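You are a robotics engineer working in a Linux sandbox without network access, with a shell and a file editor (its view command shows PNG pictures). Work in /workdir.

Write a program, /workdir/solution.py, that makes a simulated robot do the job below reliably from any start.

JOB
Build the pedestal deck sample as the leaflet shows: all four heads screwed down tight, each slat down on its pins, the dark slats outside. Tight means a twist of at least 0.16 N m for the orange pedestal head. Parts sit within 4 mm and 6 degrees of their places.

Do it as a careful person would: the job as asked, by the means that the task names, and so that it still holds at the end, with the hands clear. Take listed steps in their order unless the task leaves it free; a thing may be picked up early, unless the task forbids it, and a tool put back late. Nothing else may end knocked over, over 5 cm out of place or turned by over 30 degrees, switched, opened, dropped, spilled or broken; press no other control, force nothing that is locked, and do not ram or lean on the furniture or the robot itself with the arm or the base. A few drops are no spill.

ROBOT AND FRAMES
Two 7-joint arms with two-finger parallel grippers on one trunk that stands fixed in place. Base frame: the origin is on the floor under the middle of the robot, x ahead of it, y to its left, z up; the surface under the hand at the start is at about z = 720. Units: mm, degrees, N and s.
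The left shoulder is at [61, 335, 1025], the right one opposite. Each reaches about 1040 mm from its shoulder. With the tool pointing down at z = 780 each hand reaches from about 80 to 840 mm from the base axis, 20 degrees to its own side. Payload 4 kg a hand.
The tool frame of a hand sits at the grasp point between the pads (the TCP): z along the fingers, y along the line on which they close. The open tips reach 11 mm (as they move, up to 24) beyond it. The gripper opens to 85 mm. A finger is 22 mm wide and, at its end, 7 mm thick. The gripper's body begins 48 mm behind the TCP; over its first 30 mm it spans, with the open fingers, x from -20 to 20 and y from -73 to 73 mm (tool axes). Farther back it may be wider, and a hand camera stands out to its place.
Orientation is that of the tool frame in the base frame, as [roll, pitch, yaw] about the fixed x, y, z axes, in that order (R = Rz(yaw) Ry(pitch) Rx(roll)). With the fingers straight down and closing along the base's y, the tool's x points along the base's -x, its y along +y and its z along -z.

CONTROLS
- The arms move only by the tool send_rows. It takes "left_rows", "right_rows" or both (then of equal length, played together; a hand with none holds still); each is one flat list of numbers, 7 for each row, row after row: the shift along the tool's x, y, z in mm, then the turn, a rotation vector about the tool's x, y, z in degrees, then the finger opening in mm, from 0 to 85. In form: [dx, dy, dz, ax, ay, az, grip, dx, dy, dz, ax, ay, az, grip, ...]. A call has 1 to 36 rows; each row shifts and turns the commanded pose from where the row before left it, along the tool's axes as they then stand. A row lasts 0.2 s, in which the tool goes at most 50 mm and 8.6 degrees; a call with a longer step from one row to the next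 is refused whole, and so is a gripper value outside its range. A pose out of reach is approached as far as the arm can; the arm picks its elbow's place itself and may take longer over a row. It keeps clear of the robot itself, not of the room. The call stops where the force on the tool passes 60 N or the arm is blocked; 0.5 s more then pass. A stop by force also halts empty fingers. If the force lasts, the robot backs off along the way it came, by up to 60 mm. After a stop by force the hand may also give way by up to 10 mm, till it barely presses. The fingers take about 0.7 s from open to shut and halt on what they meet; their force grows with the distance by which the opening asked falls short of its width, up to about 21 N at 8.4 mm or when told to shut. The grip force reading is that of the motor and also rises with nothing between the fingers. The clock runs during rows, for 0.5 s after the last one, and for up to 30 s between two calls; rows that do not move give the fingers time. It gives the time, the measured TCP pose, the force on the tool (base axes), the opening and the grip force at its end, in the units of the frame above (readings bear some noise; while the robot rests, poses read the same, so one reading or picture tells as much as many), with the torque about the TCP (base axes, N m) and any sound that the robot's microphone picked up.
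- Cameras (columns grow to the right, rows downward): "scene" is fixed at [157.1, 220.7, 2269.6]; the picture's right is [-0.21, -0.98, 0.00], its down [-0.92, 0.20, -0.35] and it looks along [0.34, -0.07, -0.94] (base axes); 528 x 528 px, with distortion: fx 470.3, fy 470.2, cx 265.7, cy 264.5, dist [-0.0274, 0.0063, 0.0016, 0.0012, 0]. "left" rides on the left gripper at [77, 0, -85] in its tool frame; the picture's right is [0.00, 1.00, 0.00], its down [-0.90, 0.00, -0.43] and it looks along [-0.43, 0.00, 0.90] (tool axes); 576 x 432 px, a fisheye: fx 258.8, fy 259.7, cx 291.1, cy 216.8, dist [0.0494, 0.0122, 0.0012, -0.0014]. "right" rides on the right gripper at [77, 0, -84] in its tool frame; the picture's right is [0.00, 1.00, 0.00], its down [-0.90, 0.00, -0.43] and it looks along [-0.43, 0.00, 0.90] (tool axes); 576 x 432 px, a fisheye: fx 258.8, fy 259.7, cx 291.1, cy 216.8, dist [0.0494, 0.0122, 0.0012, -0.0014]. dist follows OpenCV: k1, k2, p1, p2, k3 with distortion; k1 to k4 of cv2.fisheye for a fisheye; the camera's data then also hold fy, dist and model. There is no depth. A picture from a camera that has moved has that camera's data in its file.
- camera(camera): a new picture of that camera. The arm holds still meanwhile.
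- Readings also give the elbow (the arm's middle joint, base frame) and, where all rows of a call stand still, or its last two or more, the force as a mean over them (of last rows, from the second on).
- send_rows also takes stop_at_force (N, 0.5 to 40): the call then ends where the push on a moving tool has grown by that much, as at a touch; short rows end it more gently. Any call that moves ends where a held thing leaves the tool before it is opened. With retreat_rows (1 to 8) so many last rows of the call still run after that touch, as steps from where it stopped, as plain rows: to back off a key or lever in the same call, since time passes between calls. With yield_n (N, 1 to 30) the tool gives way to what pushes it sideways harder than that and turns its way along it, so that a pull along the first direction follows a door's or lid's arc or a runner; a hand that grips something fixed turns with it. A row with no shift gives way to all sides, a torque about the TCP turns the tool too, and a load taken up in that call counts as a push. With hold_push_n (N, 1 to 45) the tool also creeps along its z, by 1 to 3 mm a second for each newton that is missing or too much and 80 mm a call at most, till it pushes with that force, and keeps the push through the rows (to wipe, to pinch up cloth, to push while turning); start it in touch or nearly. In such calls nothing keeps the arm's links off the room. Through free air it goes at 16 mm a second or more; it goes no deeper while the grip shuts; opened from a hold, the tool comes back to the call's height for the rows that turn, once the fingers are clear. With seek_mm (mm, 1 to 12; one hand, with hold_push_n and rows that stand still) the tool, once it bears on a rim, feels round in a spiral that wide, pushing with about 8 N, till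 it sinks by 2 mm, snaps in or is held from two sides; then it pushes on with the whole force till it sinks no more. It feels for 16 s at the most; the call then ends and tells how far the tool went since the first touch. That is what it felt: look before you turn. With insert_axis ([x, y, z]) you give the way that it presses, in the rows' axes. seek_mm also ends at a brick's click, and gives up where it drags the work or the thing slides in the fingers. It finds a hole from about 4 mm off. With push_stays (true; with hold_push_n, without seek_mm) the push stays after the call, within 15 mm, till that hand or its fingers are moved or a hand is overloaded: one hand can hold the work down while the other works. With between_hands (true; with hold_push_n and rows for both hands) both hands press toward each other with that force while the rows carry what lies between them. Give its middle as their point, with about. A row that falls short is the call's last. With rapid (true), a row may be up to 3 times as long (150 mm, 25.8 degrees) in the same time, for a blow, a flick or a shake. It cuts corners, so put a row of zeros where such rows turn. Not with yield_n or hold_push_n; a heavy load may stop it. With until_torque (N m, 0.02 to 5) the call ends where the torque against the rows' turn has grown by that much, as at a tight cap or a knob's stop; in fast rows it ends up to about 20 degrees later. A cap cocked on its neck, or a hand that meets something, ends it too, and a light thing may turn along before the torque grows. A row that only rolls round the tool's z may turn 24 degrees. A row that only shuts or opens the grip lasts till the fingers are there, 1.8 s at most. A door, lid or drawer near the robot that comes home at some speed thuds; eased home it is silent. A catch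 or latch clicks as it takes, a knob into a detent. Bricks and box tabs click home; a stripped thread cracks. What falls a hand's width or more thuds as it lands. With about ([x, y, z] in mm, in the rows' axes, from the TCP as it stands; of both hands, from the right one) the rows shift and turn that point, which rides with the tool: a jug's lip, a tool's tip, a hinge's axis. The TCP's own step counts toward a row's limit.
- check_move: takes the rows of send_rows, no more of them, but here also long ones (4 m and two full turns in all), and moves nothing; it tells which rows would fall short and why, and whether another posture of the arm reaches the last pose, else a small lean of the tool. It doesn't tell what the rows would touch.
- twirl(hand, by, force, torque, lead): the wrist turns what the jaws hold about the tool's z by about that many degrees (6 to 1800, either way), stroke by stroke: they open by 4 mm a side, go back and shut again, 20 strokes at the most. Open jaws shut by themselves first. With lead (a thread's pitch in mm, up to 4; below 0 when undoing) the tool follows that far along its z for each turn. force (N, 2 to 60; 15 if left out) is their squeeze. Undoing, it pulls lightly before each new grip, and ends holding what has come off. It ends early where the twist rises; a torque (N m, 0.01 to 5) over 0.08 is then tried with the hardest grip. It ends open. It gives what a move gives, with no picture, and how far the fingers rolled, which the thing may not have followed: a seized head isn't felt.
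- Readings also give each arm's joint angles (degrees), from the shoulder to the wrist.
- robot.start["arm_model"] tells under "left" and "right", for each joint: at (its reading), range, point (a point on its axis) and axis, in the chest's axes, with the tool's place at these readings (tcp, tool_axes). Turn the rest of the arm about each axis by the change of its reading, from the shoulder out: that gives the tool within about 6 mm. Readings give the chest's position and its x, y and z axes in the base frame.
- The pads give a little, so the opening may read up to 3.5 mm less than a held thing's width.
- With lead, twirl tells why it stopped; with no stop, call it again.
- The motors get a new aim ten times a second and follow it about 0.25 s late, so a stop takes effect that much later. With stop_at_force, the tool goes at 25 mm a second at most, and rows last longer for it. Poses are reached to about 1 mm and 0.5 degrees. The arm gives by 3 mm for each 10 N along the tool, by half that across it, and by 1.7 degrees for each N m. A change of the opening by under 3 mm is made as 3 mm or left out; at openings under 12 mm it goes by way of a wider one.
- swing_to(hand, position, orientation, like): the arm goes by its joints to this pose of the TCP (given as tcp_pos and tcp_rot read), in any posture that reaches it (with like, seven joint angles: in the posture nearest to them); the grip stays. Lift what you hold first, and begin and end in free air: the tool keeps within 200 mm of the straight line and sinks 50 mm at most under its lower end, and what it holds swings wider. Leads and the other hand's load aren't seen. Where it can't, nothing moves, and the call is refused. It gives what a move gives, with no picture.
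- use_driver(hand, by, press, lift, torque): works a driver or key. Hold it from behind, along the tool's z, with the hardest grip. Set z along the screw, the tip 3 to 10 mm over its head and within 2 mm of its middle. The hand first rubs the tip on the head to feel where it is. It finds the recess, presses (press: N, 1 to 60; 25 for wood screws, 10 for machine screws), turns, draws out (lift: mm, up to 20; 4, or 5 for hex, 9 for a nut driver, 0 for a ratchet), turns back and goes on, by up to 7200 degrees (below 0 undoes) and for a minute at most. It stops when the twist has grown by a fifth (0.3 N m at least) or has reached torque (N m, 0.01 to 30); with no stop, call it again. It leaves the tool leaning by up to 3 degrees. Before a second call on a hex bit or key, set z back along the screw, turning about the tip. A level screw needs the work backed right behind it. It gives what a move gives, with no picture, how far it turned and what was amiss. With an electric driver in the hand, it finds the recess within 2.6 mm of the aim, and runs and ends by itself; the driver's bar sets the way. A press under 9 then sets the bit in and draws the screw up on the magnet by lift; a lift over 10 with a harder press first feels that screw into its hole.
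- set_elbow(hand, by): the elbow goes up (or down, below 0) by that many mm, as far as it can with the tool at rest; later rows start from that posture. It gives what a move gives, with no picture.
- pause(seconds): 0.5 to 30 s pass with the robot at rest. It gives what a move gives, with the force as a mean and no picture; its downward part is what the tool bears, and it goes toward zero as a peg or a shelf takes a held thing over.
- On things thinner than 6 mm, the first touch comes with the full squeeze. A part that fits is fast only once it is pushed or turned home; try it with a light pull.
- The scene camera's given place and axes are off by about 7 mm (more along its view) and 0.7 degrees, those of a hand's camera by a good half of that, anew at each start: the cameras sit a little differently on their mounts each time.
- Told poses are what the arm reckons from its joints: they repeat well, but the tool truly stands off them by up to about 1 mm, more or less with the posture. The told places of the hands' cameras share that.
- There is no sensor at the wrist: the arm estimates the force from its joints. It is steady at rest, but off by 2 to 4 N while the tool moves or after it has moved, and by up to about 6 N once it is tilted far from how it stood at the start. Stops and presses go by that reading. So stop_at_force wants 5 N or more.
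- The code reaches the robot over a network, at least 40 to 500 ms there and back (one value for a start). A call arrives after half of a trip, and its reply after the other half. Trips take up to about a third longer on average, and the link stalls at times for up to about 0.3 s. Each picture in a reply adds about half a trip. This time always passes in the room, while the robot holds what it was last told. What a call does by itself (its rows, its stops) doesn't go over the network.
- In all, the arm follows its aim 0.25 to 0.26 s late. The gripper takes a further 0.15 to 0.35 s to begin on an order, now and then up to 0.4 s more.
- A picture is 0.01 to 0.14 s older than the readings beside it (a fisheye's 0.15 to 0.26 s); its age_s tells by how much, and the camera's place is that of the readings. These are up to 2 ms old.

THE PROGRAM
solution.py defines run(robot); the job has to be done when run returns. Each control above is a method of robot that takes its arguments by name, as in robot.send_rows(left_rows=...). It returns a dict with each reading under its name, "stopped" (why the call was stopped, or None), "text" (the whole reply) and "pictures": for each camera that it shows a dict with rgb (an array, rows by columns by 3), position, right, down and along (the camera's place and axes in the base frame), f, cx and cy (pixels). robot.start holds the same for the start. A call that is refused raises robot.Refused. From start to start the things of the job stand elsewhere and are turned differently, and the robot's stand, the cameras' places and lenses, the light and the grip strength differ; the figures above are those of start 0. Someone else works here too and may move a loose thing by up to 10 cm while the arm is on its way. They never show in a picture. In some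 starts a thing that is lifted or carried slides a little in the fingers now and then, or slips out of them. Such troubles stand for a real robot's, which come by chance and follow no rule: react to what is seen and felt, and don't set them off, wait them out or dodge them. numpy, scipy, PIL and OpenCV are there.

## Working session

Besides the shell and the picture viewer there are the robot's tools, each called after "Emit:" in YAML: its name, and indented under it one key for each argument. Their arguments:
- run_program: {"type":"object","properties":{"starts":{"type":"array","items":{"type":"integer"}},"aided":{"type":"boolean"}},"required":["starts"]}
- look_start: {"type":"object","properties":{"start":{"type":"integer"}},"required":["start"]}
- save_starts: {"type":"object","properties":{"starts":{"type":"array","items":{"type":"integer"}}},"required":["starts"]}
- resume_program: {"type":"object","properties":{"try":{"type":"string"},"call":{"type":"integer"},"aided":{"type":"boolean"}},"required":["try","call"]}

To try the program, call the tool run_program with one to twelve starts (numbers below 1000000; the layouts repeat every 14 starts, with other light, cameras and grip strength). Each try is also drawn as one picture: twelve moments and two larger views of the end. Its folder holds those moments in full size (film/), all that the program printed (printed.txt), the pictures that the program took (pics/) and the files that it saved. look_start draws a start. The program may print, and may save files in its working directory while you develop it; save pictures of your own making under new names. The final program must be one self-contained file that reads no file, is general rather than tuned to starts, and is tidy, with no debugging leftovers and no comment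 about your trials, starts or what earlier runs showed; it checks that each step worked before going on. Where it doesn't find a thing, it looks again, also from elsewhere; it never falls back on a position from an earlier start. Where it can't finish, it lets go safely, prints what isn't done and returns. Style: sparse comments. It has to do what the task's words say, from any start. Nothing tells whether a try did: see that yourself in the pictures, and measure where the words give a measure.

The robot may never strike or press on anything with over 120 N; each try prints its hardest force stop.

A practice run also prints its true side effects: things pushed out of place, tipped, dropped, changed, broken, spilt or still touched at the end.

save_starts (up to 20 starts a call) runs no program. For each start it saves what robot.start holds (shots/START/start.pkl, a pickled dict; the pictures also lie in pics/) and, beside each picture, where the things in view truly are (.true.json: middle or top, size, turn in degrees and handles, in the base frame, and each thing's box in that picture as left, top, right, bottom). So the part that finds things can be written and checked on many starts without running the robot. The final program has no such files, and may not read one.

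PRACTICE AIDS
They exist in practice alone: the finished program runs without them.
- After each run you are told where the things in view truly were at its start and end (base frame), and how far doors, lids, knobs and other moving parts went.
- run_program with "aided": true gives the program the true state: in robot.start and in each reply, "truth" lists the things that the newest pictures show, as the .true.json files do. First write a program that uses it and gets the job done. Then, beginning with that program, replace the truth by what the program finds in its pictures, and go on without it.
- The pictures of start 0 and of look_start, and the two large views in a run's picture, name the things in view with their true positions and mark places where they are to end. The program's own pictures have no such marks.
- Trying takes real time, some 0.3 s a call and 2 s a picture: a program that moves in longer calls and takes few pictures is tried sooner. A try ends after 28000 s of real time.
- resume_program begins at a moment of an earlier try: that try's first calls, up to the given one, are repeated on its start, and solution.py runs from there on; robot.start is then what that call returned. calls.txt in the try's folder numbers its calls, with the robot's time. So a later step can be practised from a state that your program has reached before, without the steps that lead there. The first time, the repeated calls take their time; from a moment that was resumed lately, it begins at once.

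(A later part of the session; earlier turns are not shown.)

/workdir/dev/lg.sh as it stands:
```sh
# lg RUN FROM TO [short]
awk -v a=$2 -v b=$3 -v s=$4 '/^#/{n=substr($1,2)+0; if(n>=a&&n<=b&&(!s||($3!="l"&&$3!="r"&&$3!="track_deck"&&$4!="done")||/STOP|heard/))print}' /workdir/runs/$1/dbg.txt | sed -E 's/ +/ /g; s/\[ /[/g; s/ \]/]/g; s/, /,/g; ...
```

Emit:
run_program:
  starts: [40,41,42,43,44,45,46,47,48,49,50,51]
  aided: true

```text
start 40: the program ran to its end; ended at 476 s after 204 calls; force stops 0; side effects: none; picture: runs/015_start40/film.png
truly, at the start (base frame, mm): black joist pad middle [554.0, -331.0, 735.0], turned -19.0 degrees; black joist pad middle [699.0, -373.0, 735.0], turned -75.0 degrees; black joist pad middle [789.0, -336.0, 735.0], turned 128.0 degrees; black joist pad middle [830.0, -186.0, 732.0], turned -165.0 degrees; aluminum joist middle [833.0, -12.0, 749.0], turned -92.0 degrees; ivory rim board middle [668.0, 688.0, 754.0], turned 0.0 degrees; aluminum joist middle [673.0, -70.0, 750.0], turned -90.0 degrees; ivory rim board middle [668.0, 733.0, 754.0], turned 0.0 degrees; walnut deck slat middle [673.0, 378.0, 741.0], turned 0.0 degrees; sand deck slat middle [673.0, 458.0, 741.0], turned 0.0 degrees; sand deck slat middle [673.0, 618.0, 741.0], turned 0.0 degrees; walnut deck slat middle [673.0, 538.0, 741.0], turned 0.0 degrees; orange pedestal head middle [573.0, -152.0, 757.0], turned 180.0 degrees; orange pedestal head middle [556.0, -242.0, 757.0], turned 24.0 degrees; orange pedestal head middle [716.0, -140.0, 757.0], turned -179.0 degrees; orange pedestal head middle [668.0, -242.0, 757.0], turned 180.0 degrees
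truly, at the end (base frame, mm): black joist pad middle [554.0, -331.0, 735.0], turned -19.0 degrees; black joist pad middle [699.0, -373.0, 735.0], turned -75.0 degrees; black joist pad middle [831.0, -186.0, 732.0], turned -165.0 degrees; aluminum joist middle [835.0, -11.0, 749.0], turned -88.0 degrees; ivory rim board middle [668.0, 688.0, 754.0], turned 0.0 degrees; aluminum joist middle [673.0, -70.0, 750.0], turned -90.0 degrees; ivory rim board middle [668.0, 733.0, 754.0], turned 0.0 degrees; walnut deck slat middle [673.0, 378.0, 741.0], turned 0.0 degrees; sand deck slat middle [668.0, 454.0, 741.0], turned -180.0 degrees; sand deck slat middle [673.0, 618.0, 741.0], turned 0.0 degrees; walnut deck slat middle [668.0, 543.0, 741.0], turned 0.0 degrees; orange pedestal head middle [573.0, -152.0, 757.0], turned 180.0 degrees; orange pedestal head middle [556.0, -242.0, 757.0], turned 24.0 degrees; orange pedestal head middle [716.0, -140.0, 757.0], turned -179.0 degrees; orange pedestal head middle [668.0, -242.0, 757.0], turned 180.0 degrees; vice screw bar middle [358.0, -580.0, 926.0], turned to -0.0 degrees (shut 0.0, open 200.0)
truly, parts that move: vice screw bar turns from 0 (shut) to 200 (open) degrees: -0 at the start, -0 to -0 on the way, -0 at the end; vice jaw slides from 0 (shut) to 80 (open) mm: -0 at the start, -0 to -0 on the way, -0 at the end
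[('sand', 'beside'), ('sand', 'roll'), ('walnut', 'roll'), ('sand', 'deck'), ('walnut', 'deck')]
    a sand lies awkwardly
sand beside OK 102  err [ 0.8 -0.9 -0.4] yaw 0.2 tilt 0
    a sand is not where it was
    the fingers did not get round a sand
sand roll OK 164  err [-0.4 -0.8  0.1] yaw -0.0 tilt 0
walnut roll OK 60  err [ 1.2  0.1 -0.1] yaw -0.1 tilt 180
    a sand cannot be set down
sand deck OK 106  err [-0.4 -1.1 -0.5] yaw 0.1 tilt 0
END clock 475.4 cpu 103

start 41: the program ran to its end; ended at 382 s after 172 calls; force stops 0; side effects: none; picture: runs/015_start41/film.png
truly, at the start (base frame, mm): black joist pad middle [548.0, -318.0, 735.0], turned 41.0 degrees; black joist pad middle [756.0, -391.0, 734.0], turned -111.0 degrees; black joist pad middle [829.0, -270.0, 733.0], turned 16.0 degrees; black joist pad middle [518.0, -155.0, 735.0], turned -89.0 degrees; aluminum joist middle [720.0, 2.0, 750.0], turned 92.0 degrees; ivory rim board middle [668.0, 688.0, 754.0], turned 0.0 degrees; aluminum joist middle [683.0, -66.0, 750.0], turned 89.0 degrees; ivory rim board middle [668.0, 733.0, 754.0], turned 0.0 degrees; walnut deck slat middle [526.0, 262.0, 741.0], turned 86.0 degrees; sand deck slat middle [673.0, 458.0, 741.0], turned 0.0 degrees; sand deck slat middle [673.0, 618.0, 741.0], turned 0.0 degrees; walnut deck slat middle [673.0, 538.0, 741.0], turned 0.0 degrees; orange pedestal head middle [525.0, 61.0, 757.0], turned -67.0 degrees; orange pedestal head middle [527.0, -227.0, 757.0], turned 108.0 degrees; orange pedestal head middle [700.0, -229.0, 757.0], turned -34.0 degrees; orange pedestal head middle [553.0, -407.0, 752.0], turned -66.0 degrees
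truly, at the end (base frame, mm): black joist pad middle [548.0, -318.0, 735.0], turned 41.0 degrees; black joist pad middle [518.0, -155.0, 735.0], turned -89.0 degrees; aluminum joist middle [720.0, 2.0, 750.0], turned 92.0 degrees; ivory rim board middle [668.0, 688.0, 754.0], turned 0.0 degrees; aluminum joist middle [683.0, -66.0, 750.0], turned 89.0 degrees; ivory rim board middle [668.0, 733.0, 754.0], turned 0.0 degrees; walnut deck slat middle [522.0, 262.0, 741.0], turned 84.0 degrees; sand deck slat middle [649.0, 453.0, 741.0], turned 0.0 degrees; sand deck slat middle [666.0, 615.0, 741.0], turned 0.0 degrees; walnut deck slat middle [632.0, 543.0, 741.0], turned -180.0 degrees; orange pedestal head middle [525.0, 61.0, 757.0], turned -67.0 degrees; orange pedestal head middle [527.0, -227.0, 757.0], turned 108.0 degrees; orange pedestal head middle [700.0, -229.0, 757.0], turned -34.0 degrees; orange pedestal head middle [553.0, -407.0, 752.0], turned -67.0 degrees; vice screw bar middle [358.0, -580.0, 926.0], turned to -0.0 degrees (shut 0.0, open 200.0); vice jaw middle [432.0, -580.0, 950.0], slid to -0.0 (shut 0.0, open 80.0)
truly, parts that move: vice screw bar turns from 0 (shut) to 200 (open) degrees: -0 at the start, -0 to -0 on the way, -0 at the end; vice jaw slides from 0 (shut) to 80 (open) mm: -0 at the start, -0 to -0 on the way, -0 at the end
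[('sand', 'beside'), ('sand', 'roll'), ('walnut', 'roll'), ('sand', 'deck'), ('walnut', 'deck')]
upset failed the fingers did not get round a sand
sand beside OK 60  err [-1.6 -0.4 -0.2] yaw 0.0 tilt 0
    a sand lies awkwardly
sand roll OK 93  err [-0.7 -0.5 -0.2] yaw -0.1 tilt 0
walnut roll OK 64  err [-0.2  0.4 -0.2] yaw -0.2 tilt 0
sand deck OK 62  err [ 0.3  0.4 -0.1] yaw 0.2 tilt 180
walnut deck OK 60  err [-0.2 -0.2 -0.1] yaw 0.0 tilt 0
END clock 381.5 cpu 78

start 42: the program ran to its end; ended at 622 s after 295 calls; force stops 0; side effects: none; picture: runs/015_start42/film.png
truly, at the start (base frame, mm): black joist pad middle [590.0, -146.0, 735.0], turned -101.0 degrees; black joist pad middle [684.0, -367.0, 735.0], turned 20.0 degrees; black joist pad middle [684.0, -242.0, 735.0], turned 112.0 degrees; black joist pad middle [546.0, -389.0, 735.0], turned 103.0 degrees; aluminum joist middle [673.0, -2.0, 750.0], turned -90.0 degrees; ivory rim board middle [668.0, 688.0, 754.0], turned 0.0 degrees; aluminum joist middle [673.0, -70.0, 750.0], turned -90.0 degrees; ivory rim board middle [668.0, 733.0, 754.0], turned 0.0 degrees; walnut deck slat middle [673.0, 378.0, 741.0], turned 0.0 degrees; sand deck slat middle [673.0, 458.0, 741.0], turned 0.0 degrees; sand deck slat middle [673.0, 618.0, 741.0], turned 0.0 degrees; walnut deck slat middle [673.0, 538.0, 741.0], turned 0.0 degrees; orange pedestal head middle [840.0, -226.0, 753.0], turned -180.0 degrees; orange pedestal head middle [591.0, -238.0, 757.0], turned -159.0 degrees; orange pedestal head middle [793.0, -148.0, 757.0], turned 145.0 degrees; orange pedestal head middle [770.0, -363.0, 757.0], turned -47.0 degrees
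truly, at the end (base frame, mm): black joist pad middle [590.0, -146.0, 735.0], turned -101.0 degrees; black joist pad middle [684.0, -367.0, 735.0], turned 20.0 degrees; black joist pad middle [684.0, -242.0, 735.0], turned 112.0 degrees; black joist pad middle [546.0, -390.0, 734.0], turned 103.0 degrees; aluminum joist middle [673.0, -2.0, 750.0], turned -90.0 degrees; ivory rim board middle [668.0, 688.0, 754.0], turned 0.0 degrees; aluminum joist middle [673.0, -70.0, 750.0], turned -90.0 degrees; ivory rim board middle [668.0, 733.0, 754.0], turned 0.0 degrees; walnut deck slat middle [673.0, 378.0, 741.0], turned 0.0 degrees; sand deck slat middle [650.0, 452.0, 755.0], turned -180.0 degrees; sand deck slat middle [612.0, 615.0, 741.0], turned 0.0 degrees; walnut deck slat middle [673.0, 538.0, 741.0], turned 0.0 degrees; orange pedestal head middle [840.0, -226.0, 753.0], turned -180.0 degrees; orange pedestal head middle [591.0, -238.0, 757.0], turned -159.0 degrees; orange pedestal head middle [793.0, -148.0, 757.0], turned 145.0 degrees; orange pedestal head middle [770.0, -363.0, 757.0], turned -47.0 degrees
[('sand', 'beside'), ('sand', 'roll'), ('walnut', 'roll'), ('sand', 'deck'), ('walnut', 'deck')]
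upset failed the fingers did not get round a sand
    a sand lies awkwardly
sand beside OK 106  err [-0.8 -0.4 -0.5] yaw 0.2 tilt 0
    a sand lies awkwardly
    a sand lies awkwardly
    a sand lies awkwardly
Traceback (most recent call last):
  File "solution.py", line 1712, in run
    try: _run(ROB)
         ~~~~^^^^^
  File "solution.py", line 1824, in _run
    grip = job.fetch(step); arm = job.left; part = arm.load
  File "solution.py", line 1450, in fetch
    while quarter(given := self.obtain(self.right, [part], sides)) == 2:
                           ~~~~~~~~~~~^^^^^^^^^^^^^^^^^^^^^^^^^^^
  File "solution.py", line 1373, in obtain
    self.relay(plan)
    ~~~~~~~~~~^^^^^^
  File "solution.py", line 1362, in relay
    self.set_down(plan.arm, self.pick(plan.arm, plan.part, plan.way), plan.spot)
                            ~~~~~~~~~^^^^^^^^^^^^^^^^^^^^^^^^^^^^^^^
  File "solution.py", line 1746, in f
    try: r = old(self, *a, **k)
             ~~~^^^^^^^^^^^^^^^
  File "solution.py", line 1286, in pick
    if arm.grasp(part, grip):
       ~~~~~~~~~^^^^^^^^^^^^
  File "solution.py", line 1769, in grasp
    r = _grasp(self, part, grip); log('  grasp', self.name, r, 'gap', self.gap, 'of', grip.width, 'tilt %.0f' % (180 - lean(self.pose)))
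  File "solution.py", line 886, in grasp
    self.set_grip(0)
    ~~~~~~~~~~~~~^^^
  File "solution.py", line 882, in set_grip
    self.send([self.aim] * 2)
    ~~~~~~~~~^^^^^^^^^^^^^^^^
  File "solution.py", line 1729, in send
    if ROB.clock > LIMIT: raise RuntimeError('time')
                          ^^^^^^^^^^^^^^^^^^^^^^^^^^
RuntimeError: time

END clock 621.5 cpu 89

start 43: the program ran to its end; ended at 623 s after 322 calls; force stops 0; side effects: none; picture: runs/015_start43/film.png
truly, at the start (base frame, mm): black joist pad middle [728.0, -315.0, 735.0], turned 145.0 degrees; black joist pad middle [770.0, -396.0, 732.0], turned 159.0 degrees; black joist pad middle [831.0, -278.0, 735.0], turned -157.0 degrees; black joist pad middle [590.0, -384.0, 735.0], turned 66.0 degrees; aluminum joist middle [739.0, -18.0, 750.0], turned -92.0 degrees; ivory rim board middle [718.0, 688.0, 754.0], turned 0.0 degrees; aluminum joist middle [723.0, -70.0, 750.0], turned -90.0 degrees; ivory rim board middle [718.0, 733.0, 754.0], turned 0.0 degrees; walnut deck slat middle [676.0, 386.0, 741.0], turned 0.0 degrees; sand deck slat middle [723.0, 458.0, 741.0], turned 0.0 degrees; sand deck slat middle [723.0, 618.0, 741.0], turned 0.0 degrees; walnut deck slat middle [723.0, 538.0, 741.0], turned 0.0 degrees; orange pedestal head middle [549.0, 8.0, 754.0], turned -51.0 degrees; orange pedestal head middle [583.0, -177.0, 757.0], turned 158.0 degrees; orange pedestal head middle [552.0, 100.0, 755.0], turned 175.0 degrees; orange pedestal head middle [678.0, -208.0, 757.0], turned 5.0 degrees
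truly, at the end (base frame, mm): black joist pad middle [728.0, -315.0, 735.0], turned 145.0 degrees; black joist pad middle [770.0, -396.0, 732.0], turned 159.0 degrees; black joist pad middle [831.0, -278.0, 735.0], turned -157.0 degrees; black joist pad middle [590.0, -384.0, 735.0], turned 66.0 degrees; aluminum joist middle [739.0, -19.0, 750.0], turned -91.0 degrees; ivory rim board middle [718.0, 688.0, 754.0], turned 0.0 degrees; aluminum joist middle [723.0, -70.0, 750.0], turned -90.0 degrees; ivory rim board middle [718.0, 733.0, 754.0], turned 0.0 degrees; walnut deck slat middle [676.0, 384.0, 741.0], turned 0.0 degrees; sand deck slat middle [699.0, 452.0, 741.0], turned -180.0 degrees; sand deck slat middle [756.0, -126.0, 755.0], turned 0.0 degrees; walnut deck slat middle [717.0, 542.0, 741.0], turned 0.0 degrees; orange pedestal head middle [549.0, 8.0, 754.0], turned -51.0 degrees; orange pedestal head middle [583.0, -177.0, 757.0], turned 158.0 degrees; orange pedestal head middle [552.0, 100.0, 754.0], turned 175.0 degrees; orange pedestal head middle [678.0, -208.0, 757.0], turned 5.0 degrees
[('sand', 'beside'), ('sand', 'roll'), ('walnut', 'roll'), ('sand', 'deck'), ('walnut', 'deck')]
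upset failed a sand left the fingers
    a sand cannot be set down
sand beside OK 100  err [ 0.  -0.8 -0.3] yaw 0.2 tilt 0
    a sand lies awkwardly
    a sand left the fingers
    a sand lies otherwise than it seemed
sand roll OK 187  err [-0.2 -0.1 -0.2] yaw 0.1 tilt 0
walnut roll OK 55  err [0.6 0.6 0.1] yaw 0.1 tilt 0
    a sand lies awkwardly
    a sand left the fingers
    a sand cannot be handed over
    a sand lies awkwardly
Traceback (most recent call last):
  File "solution.py", line 1712, in run
    try: _run(ROB)
         ~~~~^^^^^
  File "solution.py", line 1824, in _run
    grip = job.fetch(step); arm = job.left; part = arm.load
  File "solution.py", line 1450, in fetch
    while quarter(given := self.obtain(self.right, [part], sides)) == 2:
                           ~~~~~~~~~~~^^^^^^^^^^^^^^^^^^^^^^^^^^^
  File "solution.py", line 1373, in obtain
    self.relay(plan)
    ~~~~~~~~~~^^^^^^
  File "solution.py", line 1362, in relay
    self.set_down(plan.arm, self.pick(plan.arm, plan.part, plan.way), plan.spot)
                            ~~~~~~~~~^^^^^^^^^^^^^^^^^^^^^^^^^^^^^^^
  File "solution.py", line 1746, in f
    try: r = old(self, *a, **k)
             ~~~^^^^^^^^^^^^^^^
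  File "solution.py", line 1274, in pick
    self.travel(arm, hover)
    ~~~~~~~~~~~^^^^^^^^^^^^
  File "solution.py", line 1746, in f
    try: r = old(self, *a, **k)
             ~~~^^^^^^^^^^^^^^^
  File "solution.py", line 1259, in travel
    arm.move(*ends[0], *(arm.drawn_in(raised(T, max(top - T[2, 3], 0))) for T in stops), *ends[1], goal)
    ~~~~~~~~^^^^^^^^^^^^^^^^^^^^^^^^^^^^^^^^^^^^^^^^^^^^^^^^^^^^^^^^^^^^^^^^^^^^^^^^^^^^^^^^^^^^^^^^^^^^
  File "solution.py", line 853, in move
    stopped = self.send(poses + poses[-1:])
  File "solution.py", line 1729, in send
    if ROB.clock > LIMIT: raise RuntimeError('time')
                          ^^^^^^^^^^^^^^^^^^^^^^^^^^
RuntimeError: time

END clock 623.2 cpu 122

start 44: the program ran to its end; ended at 428 s after 186 calls; force stops 0; side effects: none; picture: runs/015_start44/film.png
truly, at the start (base frame, mm): black joist pad middle [667.0, -177.0, 735.0], turned -139.0 degrees; black joist pad middle [576.0, -379.0, 735.0], turned -5.0 degrees; black joist pad middle [795.0, -166.0, 735.0], turned 42.0 degrees; black joist pad middle [807.0, -260.0, 735.0], turned -48.0 degrees; aluminum joist middle [673.0, -2.0, 750.0], turned -90.0 degrees; ivory rim board middle [668.0, 688.0, 754.0], turned 0.0 degrees; aluminum joist middle [673.0, -70.0, 750.0], turned -90.0 degrees; ivory rim board middle [668.0, 733.0, 754.0], turned 0.0 degrees; walnut deck slat middle [673.0, 378.0, 741.0], turned 0.0 degrees; sand deck slat middle [673.0, 458.0, 741.0], turned 0.0 degrees; sand deck slat middle [673.0, 618.0, 741.0], turned 0.0 degrees; walnut deck slat middle [673.0, 538.0, 741.0], turned 0.0 degrees; orange pedestal head middle [518.0, -162.0, 757.0], turned -8.0 degrees; orange pedestal head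 middle [526.0, -266.0, 757.0], turned -174.0 degrees; orange pedestal head middle [654.0, -260.0, 757.0], turned 78.0 degrees; orange pedestal head middle [745.0, -381.0, 757.0], turned 22.0 degrees
truly, at the end (base frame, mm): black joist pad middle [667.0, -177.0, 735.0], turned -139.0 degrees; black joist pad middle [576.0, -379.0, 735.0], turned -5.0 degrees; black joist pad middle [795.0, -166.0, 735.0], turned 42.0 degrees; black joist pad middle [807.0, -260.0, 735.0], turned -48.0 degrees; aluminum joist middle [673.0, -2.0, 750.0], turned -90.0 degrees; ivory rim board middle [668.0, 688.0, 754.0], turned 0.0 degrees; aluminum joist middle [673.0, -70.0, 750.0], turned -90.0 degrees; ivory rim board middle [668.0, 733.0, 754.0], turned 0.0 degrees; walnut deck slat middle [673.0, 378.0, 741.0], turned 0.0 degrees; sand deck slat middle [668.0, 452.0, 741.0], turned 180.0 degrees; sand deck slat middle [666.0, 615.0, 741.0], turned 0.0 degrees; walnut deck slat middle [649.0, 525.0, 741.0], turned 0.0 degrees; orange pedestal head middle [518.0, -162.0, 757.0], turned -8.0 degrees; orange pedestal head middle [526.0, -266.0, 757.0], turned -174.0 degrees; orange pedestal head middle [654.0, -260.0, 757.0], turned 78.0 degrees; vice screw bar middle [358.0, -580.0, 926.0], turned to -0.0 degrees (shut 0.0, open 200.0)
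truly, parts that move: vice screw bar turns from 0 (shut) to 200 (open) degrees: -0 at the start, -0 to -0 on the way, -0 at the end
[('sand', 'beside'), ('sand', 'roll'), ('walnut', 'roll'), ('sand', 'deck'), ('walnut', 'deck')]
    a sand lies awkwardly
sand beside OK 100  err [-1.5 -1.6  0.2] yaw 0.1 tilt 0
sand roll OK 63  err [-1.  -1.1  0.2] yaw 0.0 tilt 0
walnut roll OK 61  err [ 0.2 -0.6  0.5] yaw -0.1 tilt 0
    a sand cannot be set down
    a sand lies awkwardly
    a sand lies awkwardly
sand deck OK 159  err [-1.9 -1.4  0.2] yaw -0.3 tilt 0
END clock 427.3 cpu 99

start 45: the program ran to its end; ended at 452 s after 221 calls; force stops 0; side effects: none; picture: runs/015_start45/film.png
truly, at the start (base frame, mm): black joist pad middle [738.0, -323.0, 735.0], turned -162.0 degrees; black joist pad middle [641.0, -379.0, 735.0], turned 25.0 degrees; black joist pad middle [805.0, -160.0, 735.0], turned 149.0 degrees; black joist pad middle [816.0, -274.0, 735.0], turned -9.0 degrees; aluminum joist middle [637.0, -6.0, 750.0], turned 98.0 degrees; ivory rim board middle [668.0, 688.0, 754.0], turned 0.0 degrees; aluminum joist middle [673.0, -70.0, 750.0], turned -90.0 degrees; ivory rim board middle [668.0, 733.0, 754.0], turned 0.0 degrees; walnut deck slat middle [673.0, 378.0, 741.0], turned 0.0 degrees; sand deck slat middle [673.0, 458.0, 741.0], turned 0.0 degrees; sand deck slat middle [673.0, 618.0, 741.0], turned 0.0 degrees; walnut deck slat middle [673.0, 538.0, 741.0], turned 0.0 degrees; orange pedestal head middle [575.0, -133.0, 757.0], turned -113.0 degrees; orange pedestal head middle [589.0, -235.0, 757.0], turned -127.0 degrees; orange pedestal head middle [550.0, -355.0, 757.0], turned -60.0 degrees; orange pedestal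 head middle [685.0, -239.0, 757.0], turned 129.0 degrees
truly, at the end (base frame, mm): black joist pad middle [738.0, -323.0, 735.0], turned -162.0 degrees; black joist pad middle [641.0, -379.0, 735.0], turned 25.0 degrees; black joist pad middle [805.0, -160.0, 735.0], turned 149.0 degrees; black joist pad middle [816.0, -274.0, 735.0], turned -9.0 degrees; aluminum joist middle [637.0, -6.0, 750.0], turned 98.0 degrees; ivory rim board middle [668.0, 688.0, 754.0], turned 0.0 degrees; aluminum joist middle [673.0, -70.0, 750.0], turned -90.0 degrees; ivory rim board middle [668.0, 733.0, 754.0], turned 0.0 degrees; walnut deck slat middle [673.0, 378.0, 741.0], turned 0.0 degrees; sand deck slat middle [649.0, 453.0, 741.0], turned 0.0 degrees; sand deck slat middle [673.0, 618.0, 741.0], turned 0.0 degrees; walnut deck slat middle [669.0, 543.0, 741.0], turned 180.0 degrees; orange pedestal head middle [575.0, -133.0, 757.0], turned -113.0 degrees; orange pedestal head middle [589.0, -235.0, 757.0], turned -127.0 degrees; orange pedestal head middle [550.0, -355.0, 757.0], turned -60.0 degrees; orange pedestal head middle [685.0, -239.0, 757.0], turned 129.0 degrees
[('sand', 'beside'), ('sand', 'roll'), ('walnut', 'roll'), ('sand', 'deck'), ('walnut', 'deck')]
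    a sand lies awkwardly
    a sand lies awkwardly
sand beside OK 127  err [ 0.1 -0.4  0. ] yaw -0.0 tilt 0
sand roll OK 56  err [-0.4 -0.4 -0.4] yaw 0.0 tilt 0
walnut roll OK 60  err [ 0.7 -0.   0.3] yaw -0.2 tilt 0
    a sand lies awkwardly
    a sand left the fingers
sand deck OK 167  err [ 0.5 -1.  -0.1] yaw -0.2 tilt 0
END clock 452.1 cpu 88

start 46: the program ran to its end; ended at 435 s after 194 calls; force stops 0; side effects: none; picture: runs/015_start46/film.png
truly, at the start (base frame, mm): black joist pad middle [561.0, -364.0, 735.0], turned -180.0 degrees; black joist pad middle [546.0, -142.0, 735.0], turned -51.0 degrees; black joist pad middle [689.0, -234.0, 735.0], turned 126.0 degrees; black joist pad middle [827.0, -232.0, 733.0], turned -24.0 degrees; aluminum joist middle [542.0, 144.0, 750.0], turned -178.0 degrees; ivory rim board middle [668.0, 688.0, 754.0], turned 0.0 degrees; aluminum joist middle [703.0, -5.0, 750.0], turned -100.0 degrees; ivory rim board middle [668.0, 733.0, 754.0], turned 0.0 degrees; walnut deck slat middle [673.0, 378.0, 741.0], turned 0.0 degrees; sand deck slat middle [673.0, 458.0, 741.0], turned 0.0 degrees; sand deck slat middle [673.0, 618.0, 741.0], turned 0.0 degrees; walnut deck slat middle [673.0, 538.0, 741.0], turned 0.0 degrees; orange pedestal head middle [669.0, -133.0, 757.0], turned -163.0 degrees; orange pedestal head middle [691.0, -367.0, 757.0], turned 3.0 degrees; orange pedestal head middle [842.0, -153.0, 752.0], turned -80.0 degrees; orange pedestal head middle [768.0, -373.0, 757.0], turned -2.0 degrees
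truly, at the end (base frame, mm): black joist pad middle [561.0, -364.0, 735.0], turned -180.0 degrees; black joist pad middle [546.0, -142.0, 735.0], turned -51.0 degrees; black joist pad middle [689.0, -234.0, 735.0], turned 126.0 degrees; black joist pad middle [827.0, -232.0, 733.0], turned -23.0 degrees; aluminum joist middle [542.0, 144.0, 750.0], turned -178.0 degrees; ivory rim board middle [668.0, 688.0, 754.0], turned 0.0 degrees; aluminum joist middle [703.0, -5.0, 750.0], turned -100.0 degrees; ivory rim board middle [668.0, 733.0, 754.0], turned 0.0 degrees; walnut deck slat middle [673.0, 378.0, 741.0], turned 0.0 degrees; sand deck slat middle [688.0, 453.0, 741.0], turned 180.0 degrees; sand deck slat middle [673.0, 618.0, 741.0], turned 0.0 degrees; walnut deck slat middle [650.0, 525.0, 741.0], turned 0.0 degrees; orange pedestal head middle [669.0, -133.0, 757.0], turned -163.0 degrees; orange pedestal head middle [691.0, -367.0, 757.0], turned 3.0 degrees; orange pedestal head middle [843.0, -153.0, 752.0], turned -80.0 degrees; orange pedestal head middle [768.0, -373.0, 757.0], turned -2.0 degrees
truly, parts that move: vice screw bar turns from 0 (shut) to 200 (open) degrees: -0 at the start, -0 to -0 on the way, -0 at the end
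[('sand', 'beside'), ('sand', 'roll'), ('walnut', 'roll'), ('sand', 'deck'), ('walnut', 'deck')]
    a sand lies awkwardly
sand beside OK 102  err [-0.3 -0.6 -0.4] yaw -0.2 tilt 0
upset failed a sand left the fingers
sand roll OK 51  err [-0.5 -1.2 -0.3] yaw 0.0 tilt 0
    a walnut is not where it was
walnut roll OK 175  err [ 0.1 -0.5  0.3] yaw -0.1 tilt 180
sand deck OK 62  err [-0.2 -1.   0.5] yaw -0.2 tilt 0
END clock 434.9 cpu 76

start 47: the program ran to its end; ended at 421 s after 213 calls; force stops 0; side effects: none; picture: runs/015_start47/film.png
truly, at the start (base frame, mm): black joist pad middle [529.0, -293.0, 735.0], turned 171.0 degrees; black joist pad middle [646.0, -370.0, 735.0], turned -177.0 degrees; black joist pad middle [551.0, -185.0, 735.0], turned -158.0 degrees; black joist pad middle [736.0, -247.0, 735.0], turned -91.0 degrees; aluminum joist middle [724.0, -2.0, 750.0], turned 89.0 degrees; ivory rim board middle [668.0, 688.0, 754.0], turned 0.0 degrees; aluminum joist middle [673.0, -70.0, 750.0], turned -90.0 degrees; ivory rim board middle [668.0, 733.0, 754.0], turned 0.0 degrees; walnut deck slat middle [622.0, 373.0, 741.0], turned -172.0 degrees; sand deck slat middle [673.0, 458.0, 741.0], turned 0.0 degrees; sand deck slat middle [673.0, 618.0, 741.0], turned 0.0 degrees; walnut deck slat middle [673.0, 538.0, 741.0], turned 0.0 degrees; orange pedestal head middle [841.0, -250.0, 753.0], turned 13.0 degrees; orange pedestal head middle [692.0, -151.0, 757.0], turned -162.0 degrees; orange pedestal head middle [747.0, -366.0, 757.0], turned 109.0 degrees; orange pedestal head middle [668.0, -242.0, 757.0], turned 180.0 degrees
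truly, at the end (base frame, mm): black joist pad middle [529.0, -293.0, 735.0], turned 171.0 degrees; black joist pad middle [646.0, -370.0, 735.0], turned -177.0 degrees; black joist pad middle [551.0, -185.0, 735.0], turned -158.0 degrees; black joist pad middle [736.0, -247.0, 735.0], turned -91.0 degrees; aluminum joist middle [724.0, -2.0, 750.0], turned 89.0 degrees; ivory rim board middle [668.0, 688.0, 754.0], turned 0.0 degrees; aluminum joist middle [673.0, -70.0, 750.0], turned -90.0 degrees; ivory rim board middle [668.0, 733.0, 754.0], turned 0.0 degrees; walnut deck slat middle [614.0, 380.0, 741.0], turned -180.0 degrees; sand deck slat middle [687.0, 453.0, 741.0], turned 180.0 degrees; sand deck slat middle [673.0, 618.0, 741.0], turned 0.0 degrees; walnut deck slat middle [673.0, 538.0, 741.0], turned 0.0 degrees; orange pedestal head middle [841.0, -250.0, 753.0], turned 14.0 degrees; orange pedestal head middle [692.0, -151.0, 757.0], turned -162.0 degrees; orange pedestal head middle [747.0, -366.0, 757.0], turned 109.0 degrees; orange pedestal head middle [668.0, -242.0, 757.0], turned 180.0 degrees
[('sand', 'beside'), ('sand', 'roll'), ('walnut', 'roll'), ('sand', 'deck'), ('walnut', 'deck')]
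    a sand lies awkwardly
sand beside OK 97  err [ 0.8 -0.9  0.4] yaw 0.2 tilt 0
sand roll OK 55  err [ 1.  -1.1  0.5] yaw 0.2 tilt 0
    a walnut lies awkwardly
walnut roll OK 170  err [1.2 0.3 0.3] yaw 0.0 tilt 0
sand deck OK 56  err [ 0.  -0.8  0.5] yaw -0.3 tilt 0
END clock 420.5 cpu 76

start 48: the program ran to its end; ended at 456 s after 175 calls; force stops 0; side effects: none; picture: runs/015_start48/film.png
truly, at the start (base frame, mm): black joist pad middle [577.0, -365.0, 735.0], turned -99.0 degrees; black joist pad middle [686.0, -396.0, 732.0], turned 16.0 degrees; black joist pad middle [825.0, -153.0, 734.0], turned 117.0 degrees; black joist pad middle [675.0, -226.0, 735.0], turned 180.0 degrees; aluminum joist middle [673.0, -2.0, 750.0], turned -90.0 degrees; ivory rim board middle [668.0, 688.0, 754.0], turned 0.0 degrees; aluminum joist middle [673.0, -70.0, 750.0], turned -90.0 degrees; ivory rim board middle [668.0, 733.0, 754.0], turned 0.0 degrees; walnut deck slat middle [673.0, 378.0, 741.0], turned 0.0 degrees; sand deck slat middle [673.0, 458.0, 741.0], turned 0.0 degrees; sand deck slat middle [673.0, 618.0, 741.0], turned 0.0 degrees; walnut deck slat middle [673.0, 538.0, 741.0], turned 0.0 degrees; orange pedestal head middle [516.0, -142.0, 757.0], turned -50.0 degrees; orange pedestal head middle [771.0, -350.0, 757.0], turned -48.0 degrees; orange pedestal head middle [559.0, -233.0, 757.0], turned 142.0 degrees; orange pedestal head middle [679.0, -152.0, 757.0], turned -106.0 degrees
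truly, at the end (base frame, mm): black joist pad middle [577.0, -365.0, 735.0], turned -99.0 degrees; black joist pad middle [686.0, -397.0, 732.0], turned 16.0 degrees; black joist pad middle [826.0, -153.0, 734.0], turned 117.0 degrees; black joist pad middle [675.0, -226.0, 735.0], turned 180.0 degrees; aluminum joist middle [673.0, -2.0, 750.0], turned -90.0 degrees; ivory rim board middle [668.0, 688.0, 754.0], turned 0.0 degrees; aluminum joist middle [673.0, -70.0, 750.0], turned -90.0 degrees; ivory rim board middle [668.0, 733.0, 754.0], turned 0.0 degrees; walnut deck slat middle [669.0, 362.0, 741.0], turned 0.0 degrees; sand deck slat middle [669.0, 453.0, 741.0], turned 180.0 degrees; sand deck slat middle [651.0, 616.0, 741.0], turned 180.0 degrees; walnut deck slat middle [687.0, 524.0, 741.0], turned 0.0 degrees; orange pedestal head middle [516.0, -142.0, 757.0], turned -50.0 degrees; orange pedestal head middle [559.0, -233.0, 757.0], turned 142.0 degrees; orange pedestal head middle [679.0, -152.0, 757.0], turned -106.0 degrees; deck leaflet middle [945.0, 545.0, 853.0], turned -88.0 degrees
[('sand', 'beside'), ('sand', 'roll'), ('walnut', 'roll'), ('sand', 'deck'), ('walnut', 'deck')]
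upset failed a sand left the fingers
    a sand lies awkwardly
sand beside OK 116  err [-0.8 -0.8 -0.4] yaw -0.1 tilt 0
sand roll OK 74  err [-1.  -0.9 -0.4] yaw -0.3 tilt 0
walnut roll OK 72  err [0.5 0.1 0. ] yaw -0.1 tilt 0
sand deck OK 72  err [-0.2 -0.6 -0.4] yaw -0.4 tilt 0
walnut deck OK 68  err [0.3 0.  0.1] yaw 0.1 tilt 0
END clock 455.5 cpu 79

start 49: the program ran to its end; ended at 599 s after 225 calls; force stops 0; side effects: none; picture: runs/015_start49/film.png
truly, at the start (base frame, mm): black joist pad middle [558.0, -306.0, 735.0], turned 177.0 degrees; black joist pad middle [572.0, -378.0, 735.0], turned -145.0 degrees; black joist pad middle [774.0, -169.0, 735.0], turned -47.0 degrees; black joist pad middle [661.0, -350.0, 735.0], turned -39.0 degrees; aluminum joist middle [673.0, -2.0, 750.0], turned -90.0 degrees; ivory rim board middle [668.0, 688.0, 754.0], turned 0.0 degrees; aluminum joist middle [673.0, -70.0, 750.0], turned -90.0 degrees; ivory rim board middle [668.0, 733.0, 754.0], turned 0.0 degrees; walnut deck slat middle [673.0, 378.0, 741.0], turned 0.0 degrees; sand deck slat middle [673.0, 458.0, 741.0], turned 0.0 degrees; sand deck slat middle [673.0, 618.0, 741.0], turned 0.0 degrees; walnut deck slat middle [673.0, 538.0, 741.0], turned 0.0 degrees; orange pedestal head middle [744.0, -354.0, 757.0], turned -152.0 degrees; orange pedestal head middle [580.0, -142.0, 757.0], turned -60.0 degrees; orange pedestal head middle [668.0, -152.0, 757.0], turned 180.0 degrees; orange pedestal head middle [776.0, -244.0, 757.0], turned 86.0 degrees
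truly, at the end (base frame, mm): black joist pad middle [558.0, -306.0, 735.0], turned 177.0 degrees; black joist pad middle [572.0, -378.0, 735.0], turned -145.0 degrees; black joist pad middle [774.0, -169.0, 735.0], turned -47.0 degrees; black joist pad middle [661.0, -350.0, 735.0], turned -39.0 degrees; aluminum joist middle [673.0, -2.0, 750.0], turned -90.0 degrees; ivory rim board middle [668.0, 688.0, 754.0], turned 0.0 degrees; aluminum joist middle [673.0, -70.0, 750.0], turned -90.0 degrees; ivory rim board middle [668.0, 733.0, 754.0], turned 0.0 degrees; walnut deck slat middle [678.0, 397.0, 741.0], turned -5.0 degrees; sand deck slat middle [669.0, 454.0, 741.0], turned -1.0 degrees; sand deck slat middle [673.0, 618.0, 741.0], turned 0.0 degrees; walnut deck slat middle [651.0, 542.0, 741.0], turned 0.0 degrees; orange pedestal head middle [744.0, -354.0, 757.0], turned -152.0 degrees; orange pedestal head middle [580.0, -142.0, 757.0], turned -60.0 degrees; orange pedestal head middle [668.0, -152.0, 757.0], turned 180.0 degrees; orange pedestal head middle [776.0, -244.0, 757.0], turned 86.0 degrees
[('sand', 'beside'), ('sand', 'roll'), ('walnut', 'roll'), ('sand', 'deck'), ('walnut', 'deck')]
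    a sand lies awkwardly
sand beside OK 110  err [ 0.3 -0.6  0.2] yaw 0.0 tilt 0
sand roll OK 64  err [ 0.4 -0.3  0.2] yaw -0.1 tilt 0
walnut roll OK 172  err [ 1.3 -0.1  0.5] yaw -0.3 tilt 0
upset failed the fingers did not get round a sand
    the fingers did not get round a sand
    the fingers did not get round a sand
    the fingers did not get round a sand
    the fingers did not get round a sand
    the fingers did not get round a sand
    the fingers did not get round a sand
sand deck FAILED
END clock 599.0 cpu 128

start 50: the program ran to its end; ended at 458 s after 173 calls; force stops 0; side effects: none; picture: runs/015_start50/film.png
truly, at the start (base frame, mm): black joist pad middle [793.0, -223.0, 735.0], turned -152.0 degrees; black joist pad middle [673.0, -376.0, 735.0], turned -34.0 degrees; black joist pad middle [763.0, -152.0, 735.0], turned -90.0 degrees; black joist pad middle [815.0, -319.0, 735.0], turned 177.0 degrees; aluminum joist middle [673.0, -2.0, 750.0], turned -90.0 degrees; ivory rim board middle [668.0, 688.0, 754.0], turned 0.0 degrees; aluminum joist middle [673.0, -70.0, 750.0], turned -90.0 degrees; ivory rim board middle [668.0, 733.0, 754.0], turned 0.0 degrees; walnut deck slat middle [673.0, 378.0, 741.0], turned 0.0 degrees; sand deck slat middle [673.0, 458.0, 741.0], turned 0.0 degrees; sand deck slat middle [673.0, 618.0, 741.0], turned 0.0 degrees; walnut deck slat middle [673.0, 538.0, 741.0], turned 0.0 degrees; orange pedestal head middle [536.0, -140.0, 757.0], turned -84.0 degrees; orange pedestal head middle [667.0, -214.0, 757.0], turned -171.0 degrees; orange pedestal head middle [662.0, -132.0, 757.0], turned 102.0 degrees; orange pedestal head middle [520.0, -343.0, 757.0], turned -176.0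 degrees
truly, at the end (base frame, mm): black joist pad middle [793.0, -223.0, 735.0], turned -152.0 degrees; black joist pad middle [673.0, -376.0, 735.0], turned -34.0 degrees; black joist pad middle [763.0, -152.0, 735.0], turned -90.0 degrees; black joist pad middle [815.0, -319.0, 735.0], turned 177.0 degrees; aluminum joist middle [673.0, -2.0, 750.0], turned -90.0 degrees; ivory rim board middle [668.0, 688.0, 754.0], turned 0.0 degrees; aluminum joist middle [673.0, -70.0, 750.0], turned -90.0 degrees; ivory rim board middle [668.0, 733.0, 754.0], turned 0.0 degrees; walnut deck slat middle [650.0, 361.0, 741.0], turned -180.0 degrees; sand deck slat middle [686.0, 452.0, 741.0], turned 0.0 degrees; sand deck slat middle [650.0, 614.0, 741.0], turned -180.0 degrees; walnut deck slat middle [673.0, 538.0, 741.0], turned 0.0 degrees; orange pedestal head middle [536.0, -140.0, 757.0], turned -84.0 degrees; orange pedestal head middle [667.0, -214.0, 757.0], turned -171.0 degrees; orange pedestal head middle [662.0, -132.0, 757.0], turned 102.0 degrees; orange pedestal head middle [520.0, -343.0, 757.0], turned -176.0 degrees
[('sand', 'beside'), ('sand', 'roll'), ('walnut', 'roll'), ('sand', 'deck'), ('walnut', 'deck')]
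    a sand lies awkwardly
sand beside OK 113  err [-0.1 -0.5 -1.8] yaw -0.0 tilt 0
sand roll OK 210  err [-0.5  0.  -1.4] yaw 0.2 tilt 180
walnut roll OK 80  err [-0.7  0.1 -1.6] yaw 0.3 tilt 0
END clock 456.8 cpu 59

start 51: the program ran to its end; ended at 380 s after 170 calls; force stops 0; side effects: none; picture: runs/015_start51/film.png
truly, at the start (base frame, mm): black joist pad middle [520.0, -321.0, 735.0], turned 143.0 degrees; black joist pad middle [645.0, -391.0, 734.0], turned -168.0 degrees; black joist pad middle [804.0, -159.0, 735.0], turned 82.0 degrees; black joist pad middle [652.0, -321.0, 735.0], turned -175.0 degrees; aluminum joist middle [817.0, 9.0, 750.0], turned -91.0 degrees; ivory rim board middle [668.0, 688.0, 754.0], turned 0.0 degrees; aluminum joist middle [673.0, -70.0, 750.0], turned -90.0 degrees; ivory rim board middle [668.0, 733.0, 754.0], turned 0.0 degrees; walnut deck slat middle [673.0, 378.0, 741.0], turned 0.0 degrees; sand deck slat middle [673.0, 458.0, 741.0], turned 0.0 degrees; sand deck slat middle [673.0, 618.0, 741.0], turned 0.0 degrees; walnut deck slat middle [673.0, 538.0, 741.0], turned 0.0 degrees; orange pedestal head middle [583.0, -142.0, 757.0], turned 41.0 degrees; orange pedestal head middle [573.0, -242.0, 757.0], turned 180.0 degrees; orange pedestal head middle [767.0, -329.0, 757.0], turned 10.0 degrees; orange pedestal head middle [713.0, -186.0, 757.0], turned -115.0 degrees
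truly, at the end (base frame, mm): black joist pad middle [520.0, -321.0, 735.0], turned 143.0 degrees; black joist pad middle [645.0, -391.0, 734.0], turned -167.0 degrees; black joist pad middle [804.0, -159.0, 735.0], turned 82.0 degrees; black joist pad middle [652.0, -321.0, 735.0], turned -175.0 degrees; aluminum joist middle [817.0, 9.0, 750.0], turned -91.0 degrees; ivory rim board middle [668.0, 688.0, 754.0], turned 0.0 degrees; aluminum joist middle [673.0, -70.0, 750.0], turned -90.0 degrees; ivory rim board middle [668.0, 733.0, 754.0], turned 0.0 degrees; walnut deck slat middle [687.0, 378.0, 741.0], turned 180.0 degrees; sand deck slat middle [650.0, 451.0, 741.0], turned 0.0 degrees; sand deck slat middle [632.0, 615.0, 741.0], turned 0.0 degrees; walnut deck slat middle [613.0, 543.0, 741.0], turned 0.0 degrees; orange pedestal head middle [583.0, -142.0, 757.0], turned 41.0 degrees; orange pedestal head middle [573.0, -242.0, 757.0], turned 180.0 degrees; orange pedestal head middle [767.0, -329.0, 757.0], turned 10.0 degrees; orange pedestal head middle [713.0, -186.0, 757.0], turned -115.0 degrees
[('sand', 'beside'), ('sand', 'roll'), ('walnut', 'roll'), ('sand', 'deck'), ('walnut', 'deck')]
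    a sand lies awkwardly
sand beside OK 99  err [ 0.4 -0.3 -0.5] yaw 0.1 tilt 0
sand roll OK 63  err [-0.2 -0.3 -0.4] yaw 0.1 tilt 0
walnut roll OK 64  err [-0.5  0.6 -0. ] yaw -0.4 tilt 0
sand deck OK 66  err [ 0.3 -0.  -0.5] yaw -0.2 tilt 0
upset failed a walnut is not where it was
walnut deck OK 43  err [ 0.   0.  -0.4] yaw 0.1 tilt 0
END clock 379.3 cpu 80
```

```bash
cd /workdir; export OMP_NUM_THREADS=1 OPENBLAS_NUM_THREADS=1; (nohup python3 dev/rp.py 015_start40 015_start49 015_start41 015_start46 015_start50 015_start42 015_start43 015_start44 > /tmp/rp15.txt 2>&1 &); for s in 41 42; do sh dev/lg.sh 015_start$s 27 31 | cut -c1-160; done; grep -n "!!\|STEP" runs/015_start49/dbg.txt | cut -d: -f2 | tail -8 | head -3 | cut -c1-60
```

```text
#27 t56 l 12 to [703.2 457. 819.5] err [-0.8 0.4 -0.1] 0.3 gap 64.4 F [0.0,-0.6,-0.4] j [11 52 70 16] t -0.06
#28 t56 still_there merit 0.92 moved [-0.8 -0.1 -0.] [-0. 0. 0.1]; sand at [672.5 457.1 740.3] yaw 0.0 lean 0.1 | err [-0.5 -0.9 -0.7] yaw 0.0 tilt 0
#29 t60 l 15 to [702.5 457.1 754.5] err [-0.2 -0.1 14.3] 0.3 gap 64.4 F [0.5,-0.9,1.5] j [11 54 64 16] t -0.13 STOP row 14 force
#30 t62 l 4 to [702.3 456.7 823.8] err [0.2 1.1 0.1] 0.4 gap 64.4 F [0.9,0.3,-0.2] j [11 51 70 16] t 0.02
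#30 t62 !! pick the fingers did not get round a sand
#31 t65 l 12 to [673.5 422.1 951.1] err [0.5 0.8 0.2] 0.3 gap 85.2 F [0.2,-0.4,0.5] j [-9 52 81 93] t -0.16
#27 t62 l 13 to [700.4 617.2 828.9] err [1.6 -0.8 0.3] 0.2 gap 64.4 F [0.1,0.1,1.6] j [14 30 83 28] t 0.02
#28 t62 still_there merit 0.82 moved [-0.3 -0.2 0.4] [-0. 0.3 0.2]; sand at [672.2 616.9 740.5] yaw 0.2 lean 0.3 | err [-0.8 -1.1 -0.5] yaw 0.2 tilt 0
#29 t66 l 15 to [700.3 617. 764.1] err [1. 0.6 3.8] 0.5 gap 65.1 F [-1.0,-0.9,4.9] j [14 34 75 28] t 0.03
#30 t68 l 4 to [701.3 617.3 822.9] err [0.3 -0. -0.1] 0.1 gap 64.4 F [-0.1,0.3,0.0] j [14 31 82 28] t -0.01
#30 t68 !! pick the fingers did not get round a sand
#31 t71 l 10 to [681.3 583.2 950.8] err [-0.2 -0.1 0.1] 0.2 gap 85.0 F [-0.1,0.0,1.7] j [5 29 93 98] t -0.03
#161 t395 STEP sand deck
#165 t403 !! pick the fingers did not get round a sand
#175 t435 !! pick the fingers did not get round a sand
```

```bash
cd /workdir; cat > dev/ev.sh <<'E'
# ev RUN FROM TO : events only
awk -v a=$2 -v b=$3 '/^#/{n=substr($1,2)+0; on=(n>=a&&n<=b); if(last){print last; last=""}; if(on&&($3~/^(!!|STEP|INJECTED|grasp|touch|press|drag|hand_over|set_down|untangle)$/))print; next} {if(on&&n>26)last=$0}' /workdir/runs/$1/dbg.txt | sed -E 's/ +/ /g; s/\[ /[/g; s/ \]/]/g; s/, /,/g; s/ t[0-9]+ / /' | cut -c1-130
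E
for s in 41 42; do sh dev/ev.sh 015_start$s 31 38; done; sh dev/ev.sh 015_start49 161 186; sh dev/lg.sh 015_start49 162 165 | cut -c1-160;  sh dev/lg.sh 015_start49 172 175 | cut -c1-160
```

```text
 sand at [628.3 474.2 740.4] yaw 0.4 lean 0.1 | err [-0.7 -0.8 -0.6] yaw 0.4 tilt 0
 sand at [697.6 635.3 740.1] yaw 0.2 lean 0.0 | err [-0.4 -0.7 -0.9] yaw 0.2 tilt 0
#161 STEP sand deck
#165 !! pick the fingers did not get round a sand
 sand at [669.8 453.4 740.6] yaw -1.3 lean 0.1 | err [0.8 -0.6 -0.4] yaw -0.3 tilt 0
#175 !! pick the fingers did not get round a sand
 sand at [669.9 453.3 740.3] yaw -1.3 lean 0.1 | err [0.9 -0.7 -0.7] yaw -0.3 tilt 0
#185 !! pick the fingers did not get round a sand
#162 t398 l 4 to [699.4 451.6 820.5] err [0.2 -0.2 0.2] 0.2 gap 64.4 F [1.2,0.4,0.6] j [54 54 79 34] t 0.09
#163 t398 still_there merit 0.94 moved [0.2 1.2 0.1] [0. -0. -1.2]; sand at [669.6 452.9 741.3] yaw -1.3 lean 0.0 | err [0.6 -1.1 0.3] yaw -0.3 tilt 0
#164 t402 l 15 to [699.6 452.2 755.6] err [0.7 0.2 14.1] 0.3 gap 64.7 F [-0.2,0.9,2.0] j [52 56 74 36] t -0.01 STOP row 14 force
#165 t403 l 4 to [700.3 452.5 824.7] err [-0.5 0.1 -0.3] 0.2 gap 64.4 F [-0.6,1.2,0.3] j [53 54 79 35] t -0.06
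#165 t403 !! pick the fingers did not get round a sand
#172 t429 l 18 to [695.2 452.8 820.9] err [-0.1 -0.2 -0.2] 0.3 gap 64.4 F [0.7,-0.3,-0.1] j [49 89 46 64] t 0.1
#173 t429 still_there merit 0.96 moved [-0.1 -0.1 0.3] [-0. -0.1 -0.1]; sand at [669.7 453.3 740.9] yaw -1.4 lean 0.1 | err [0.7 -0.7 -0.1] yaw -0.4 tilt 0
#174 t433 l 15 to [695.1 452.6 755.9] err [0.4 1.3 16.6] 0.4 gap 64.4 F [0.0,0.7,1.9] j [45 89 43 69] t 0.11 STOP row 13 force
#175 t435 l 4 to [695.5 454.2 827.5] err [0.3 -1.2 -0.3] 0.1 gap 64.4 F [-0.9,0.2,0.4] j [49 88 47 63] t 0.02
#175 t435 !! pick the fingers did not get round a sand
```

```bash
cd /workdir; sh dev/ev.sh 015_start42 80 175 | cut -c1-100; sh dev/lg.sh 015_start42 95 150 s | grep measure_hold | cut -d';' -f2 | cut -c1-70; echo; sh dev/ev.sh 015_start43 190 300 | cut -c1-100 | grep -v set_down
```

```text
#81 grasp left True gap 19.9 of 20 tilt 50
#88 set_down done
#93 grasp left True gap 19.9 of 20 tilt 1
#100 set_down done
#105 grasp left True gap 19.9 of 20 tilt 1
#112 set_down done
#117 grasp left True gap 19.9 of 20 tilt 1
#124 set_down done
#129 grasp left True gap 19.9 of 20 tilt 1
 sand at [668.7 452.3 754.8] yaw 0.0 lean 90.0 | err [-0.3 0.3 -0.2] yaw 0.0 tilt 90
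#145 grasp left True gap 19.9 of 20 tilt 1
#152 set_down done
#157 grasp left True gap 19.9 of 20 tilt 1
#164 set_down done
#169 grasp left True gap 19.9 of 20 tilt 1
#175 set_down done
 sand at [667.6 452.2 784.9] yaw -0.1 lean 90.1 | err [0.6 0.2 0.9] ya
 sand at [668. 452.5 784.7] yaw -0.1 lean 89.8 | err [0. 0.5 0.7] yaw 
 sand at [668.3 452.4 784.1] yaw 0.0 lean 90.1 | err [0.3 0.4 0.1] yaw
 sand at [649. 452. 784.3] yaw -0.0 lean 90.4 | err [0. -0. 0.3] yaw -

#191 grasp left True gap 48.0 of 48 tilt 15
#199 STEP sand deck
#204 grasp left True gap 48.0 of 48 tilt 7
#208 INJECTED sand deck [693. 127. 801.] 0 14
 sand at [729.6 128.2 763.7] yaw 91.7 lean 26.3 | err [-0.4 1.2 -0.3] yaw 0.7 tilt 29
#219 grasp left True gap 50.7 of 49 tilt 1
#221 !! travel a sand left the fingers
 sand at [727.7 256.9 771.1] yaw 110.9 lean 45.8 | err [0.7 -0.1 -0.9] yaw -0.1 tilt 44
#232 grasp left True gap 19.9 of 20 tilt 46
#245 grasp right True gap 19.9 of 20 tilt 1
#248 !! hand_over a sand cannot be handed over
 sand at [774.3 -127.6 754.4] yaw 0.2 lean 89.7 | err [1.3 -0.6 -0.6] yaw 0.2 tilt 90
#263 grasp right True gap 19.9 of 20 tilt 20
#275 grasp right True gap 19.9 of 20 tilt 0
#287 grasp right True gap 19.9 of 20 tilt 1
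#299 grasp right True gap 19.9 of 20 tilt 1
```

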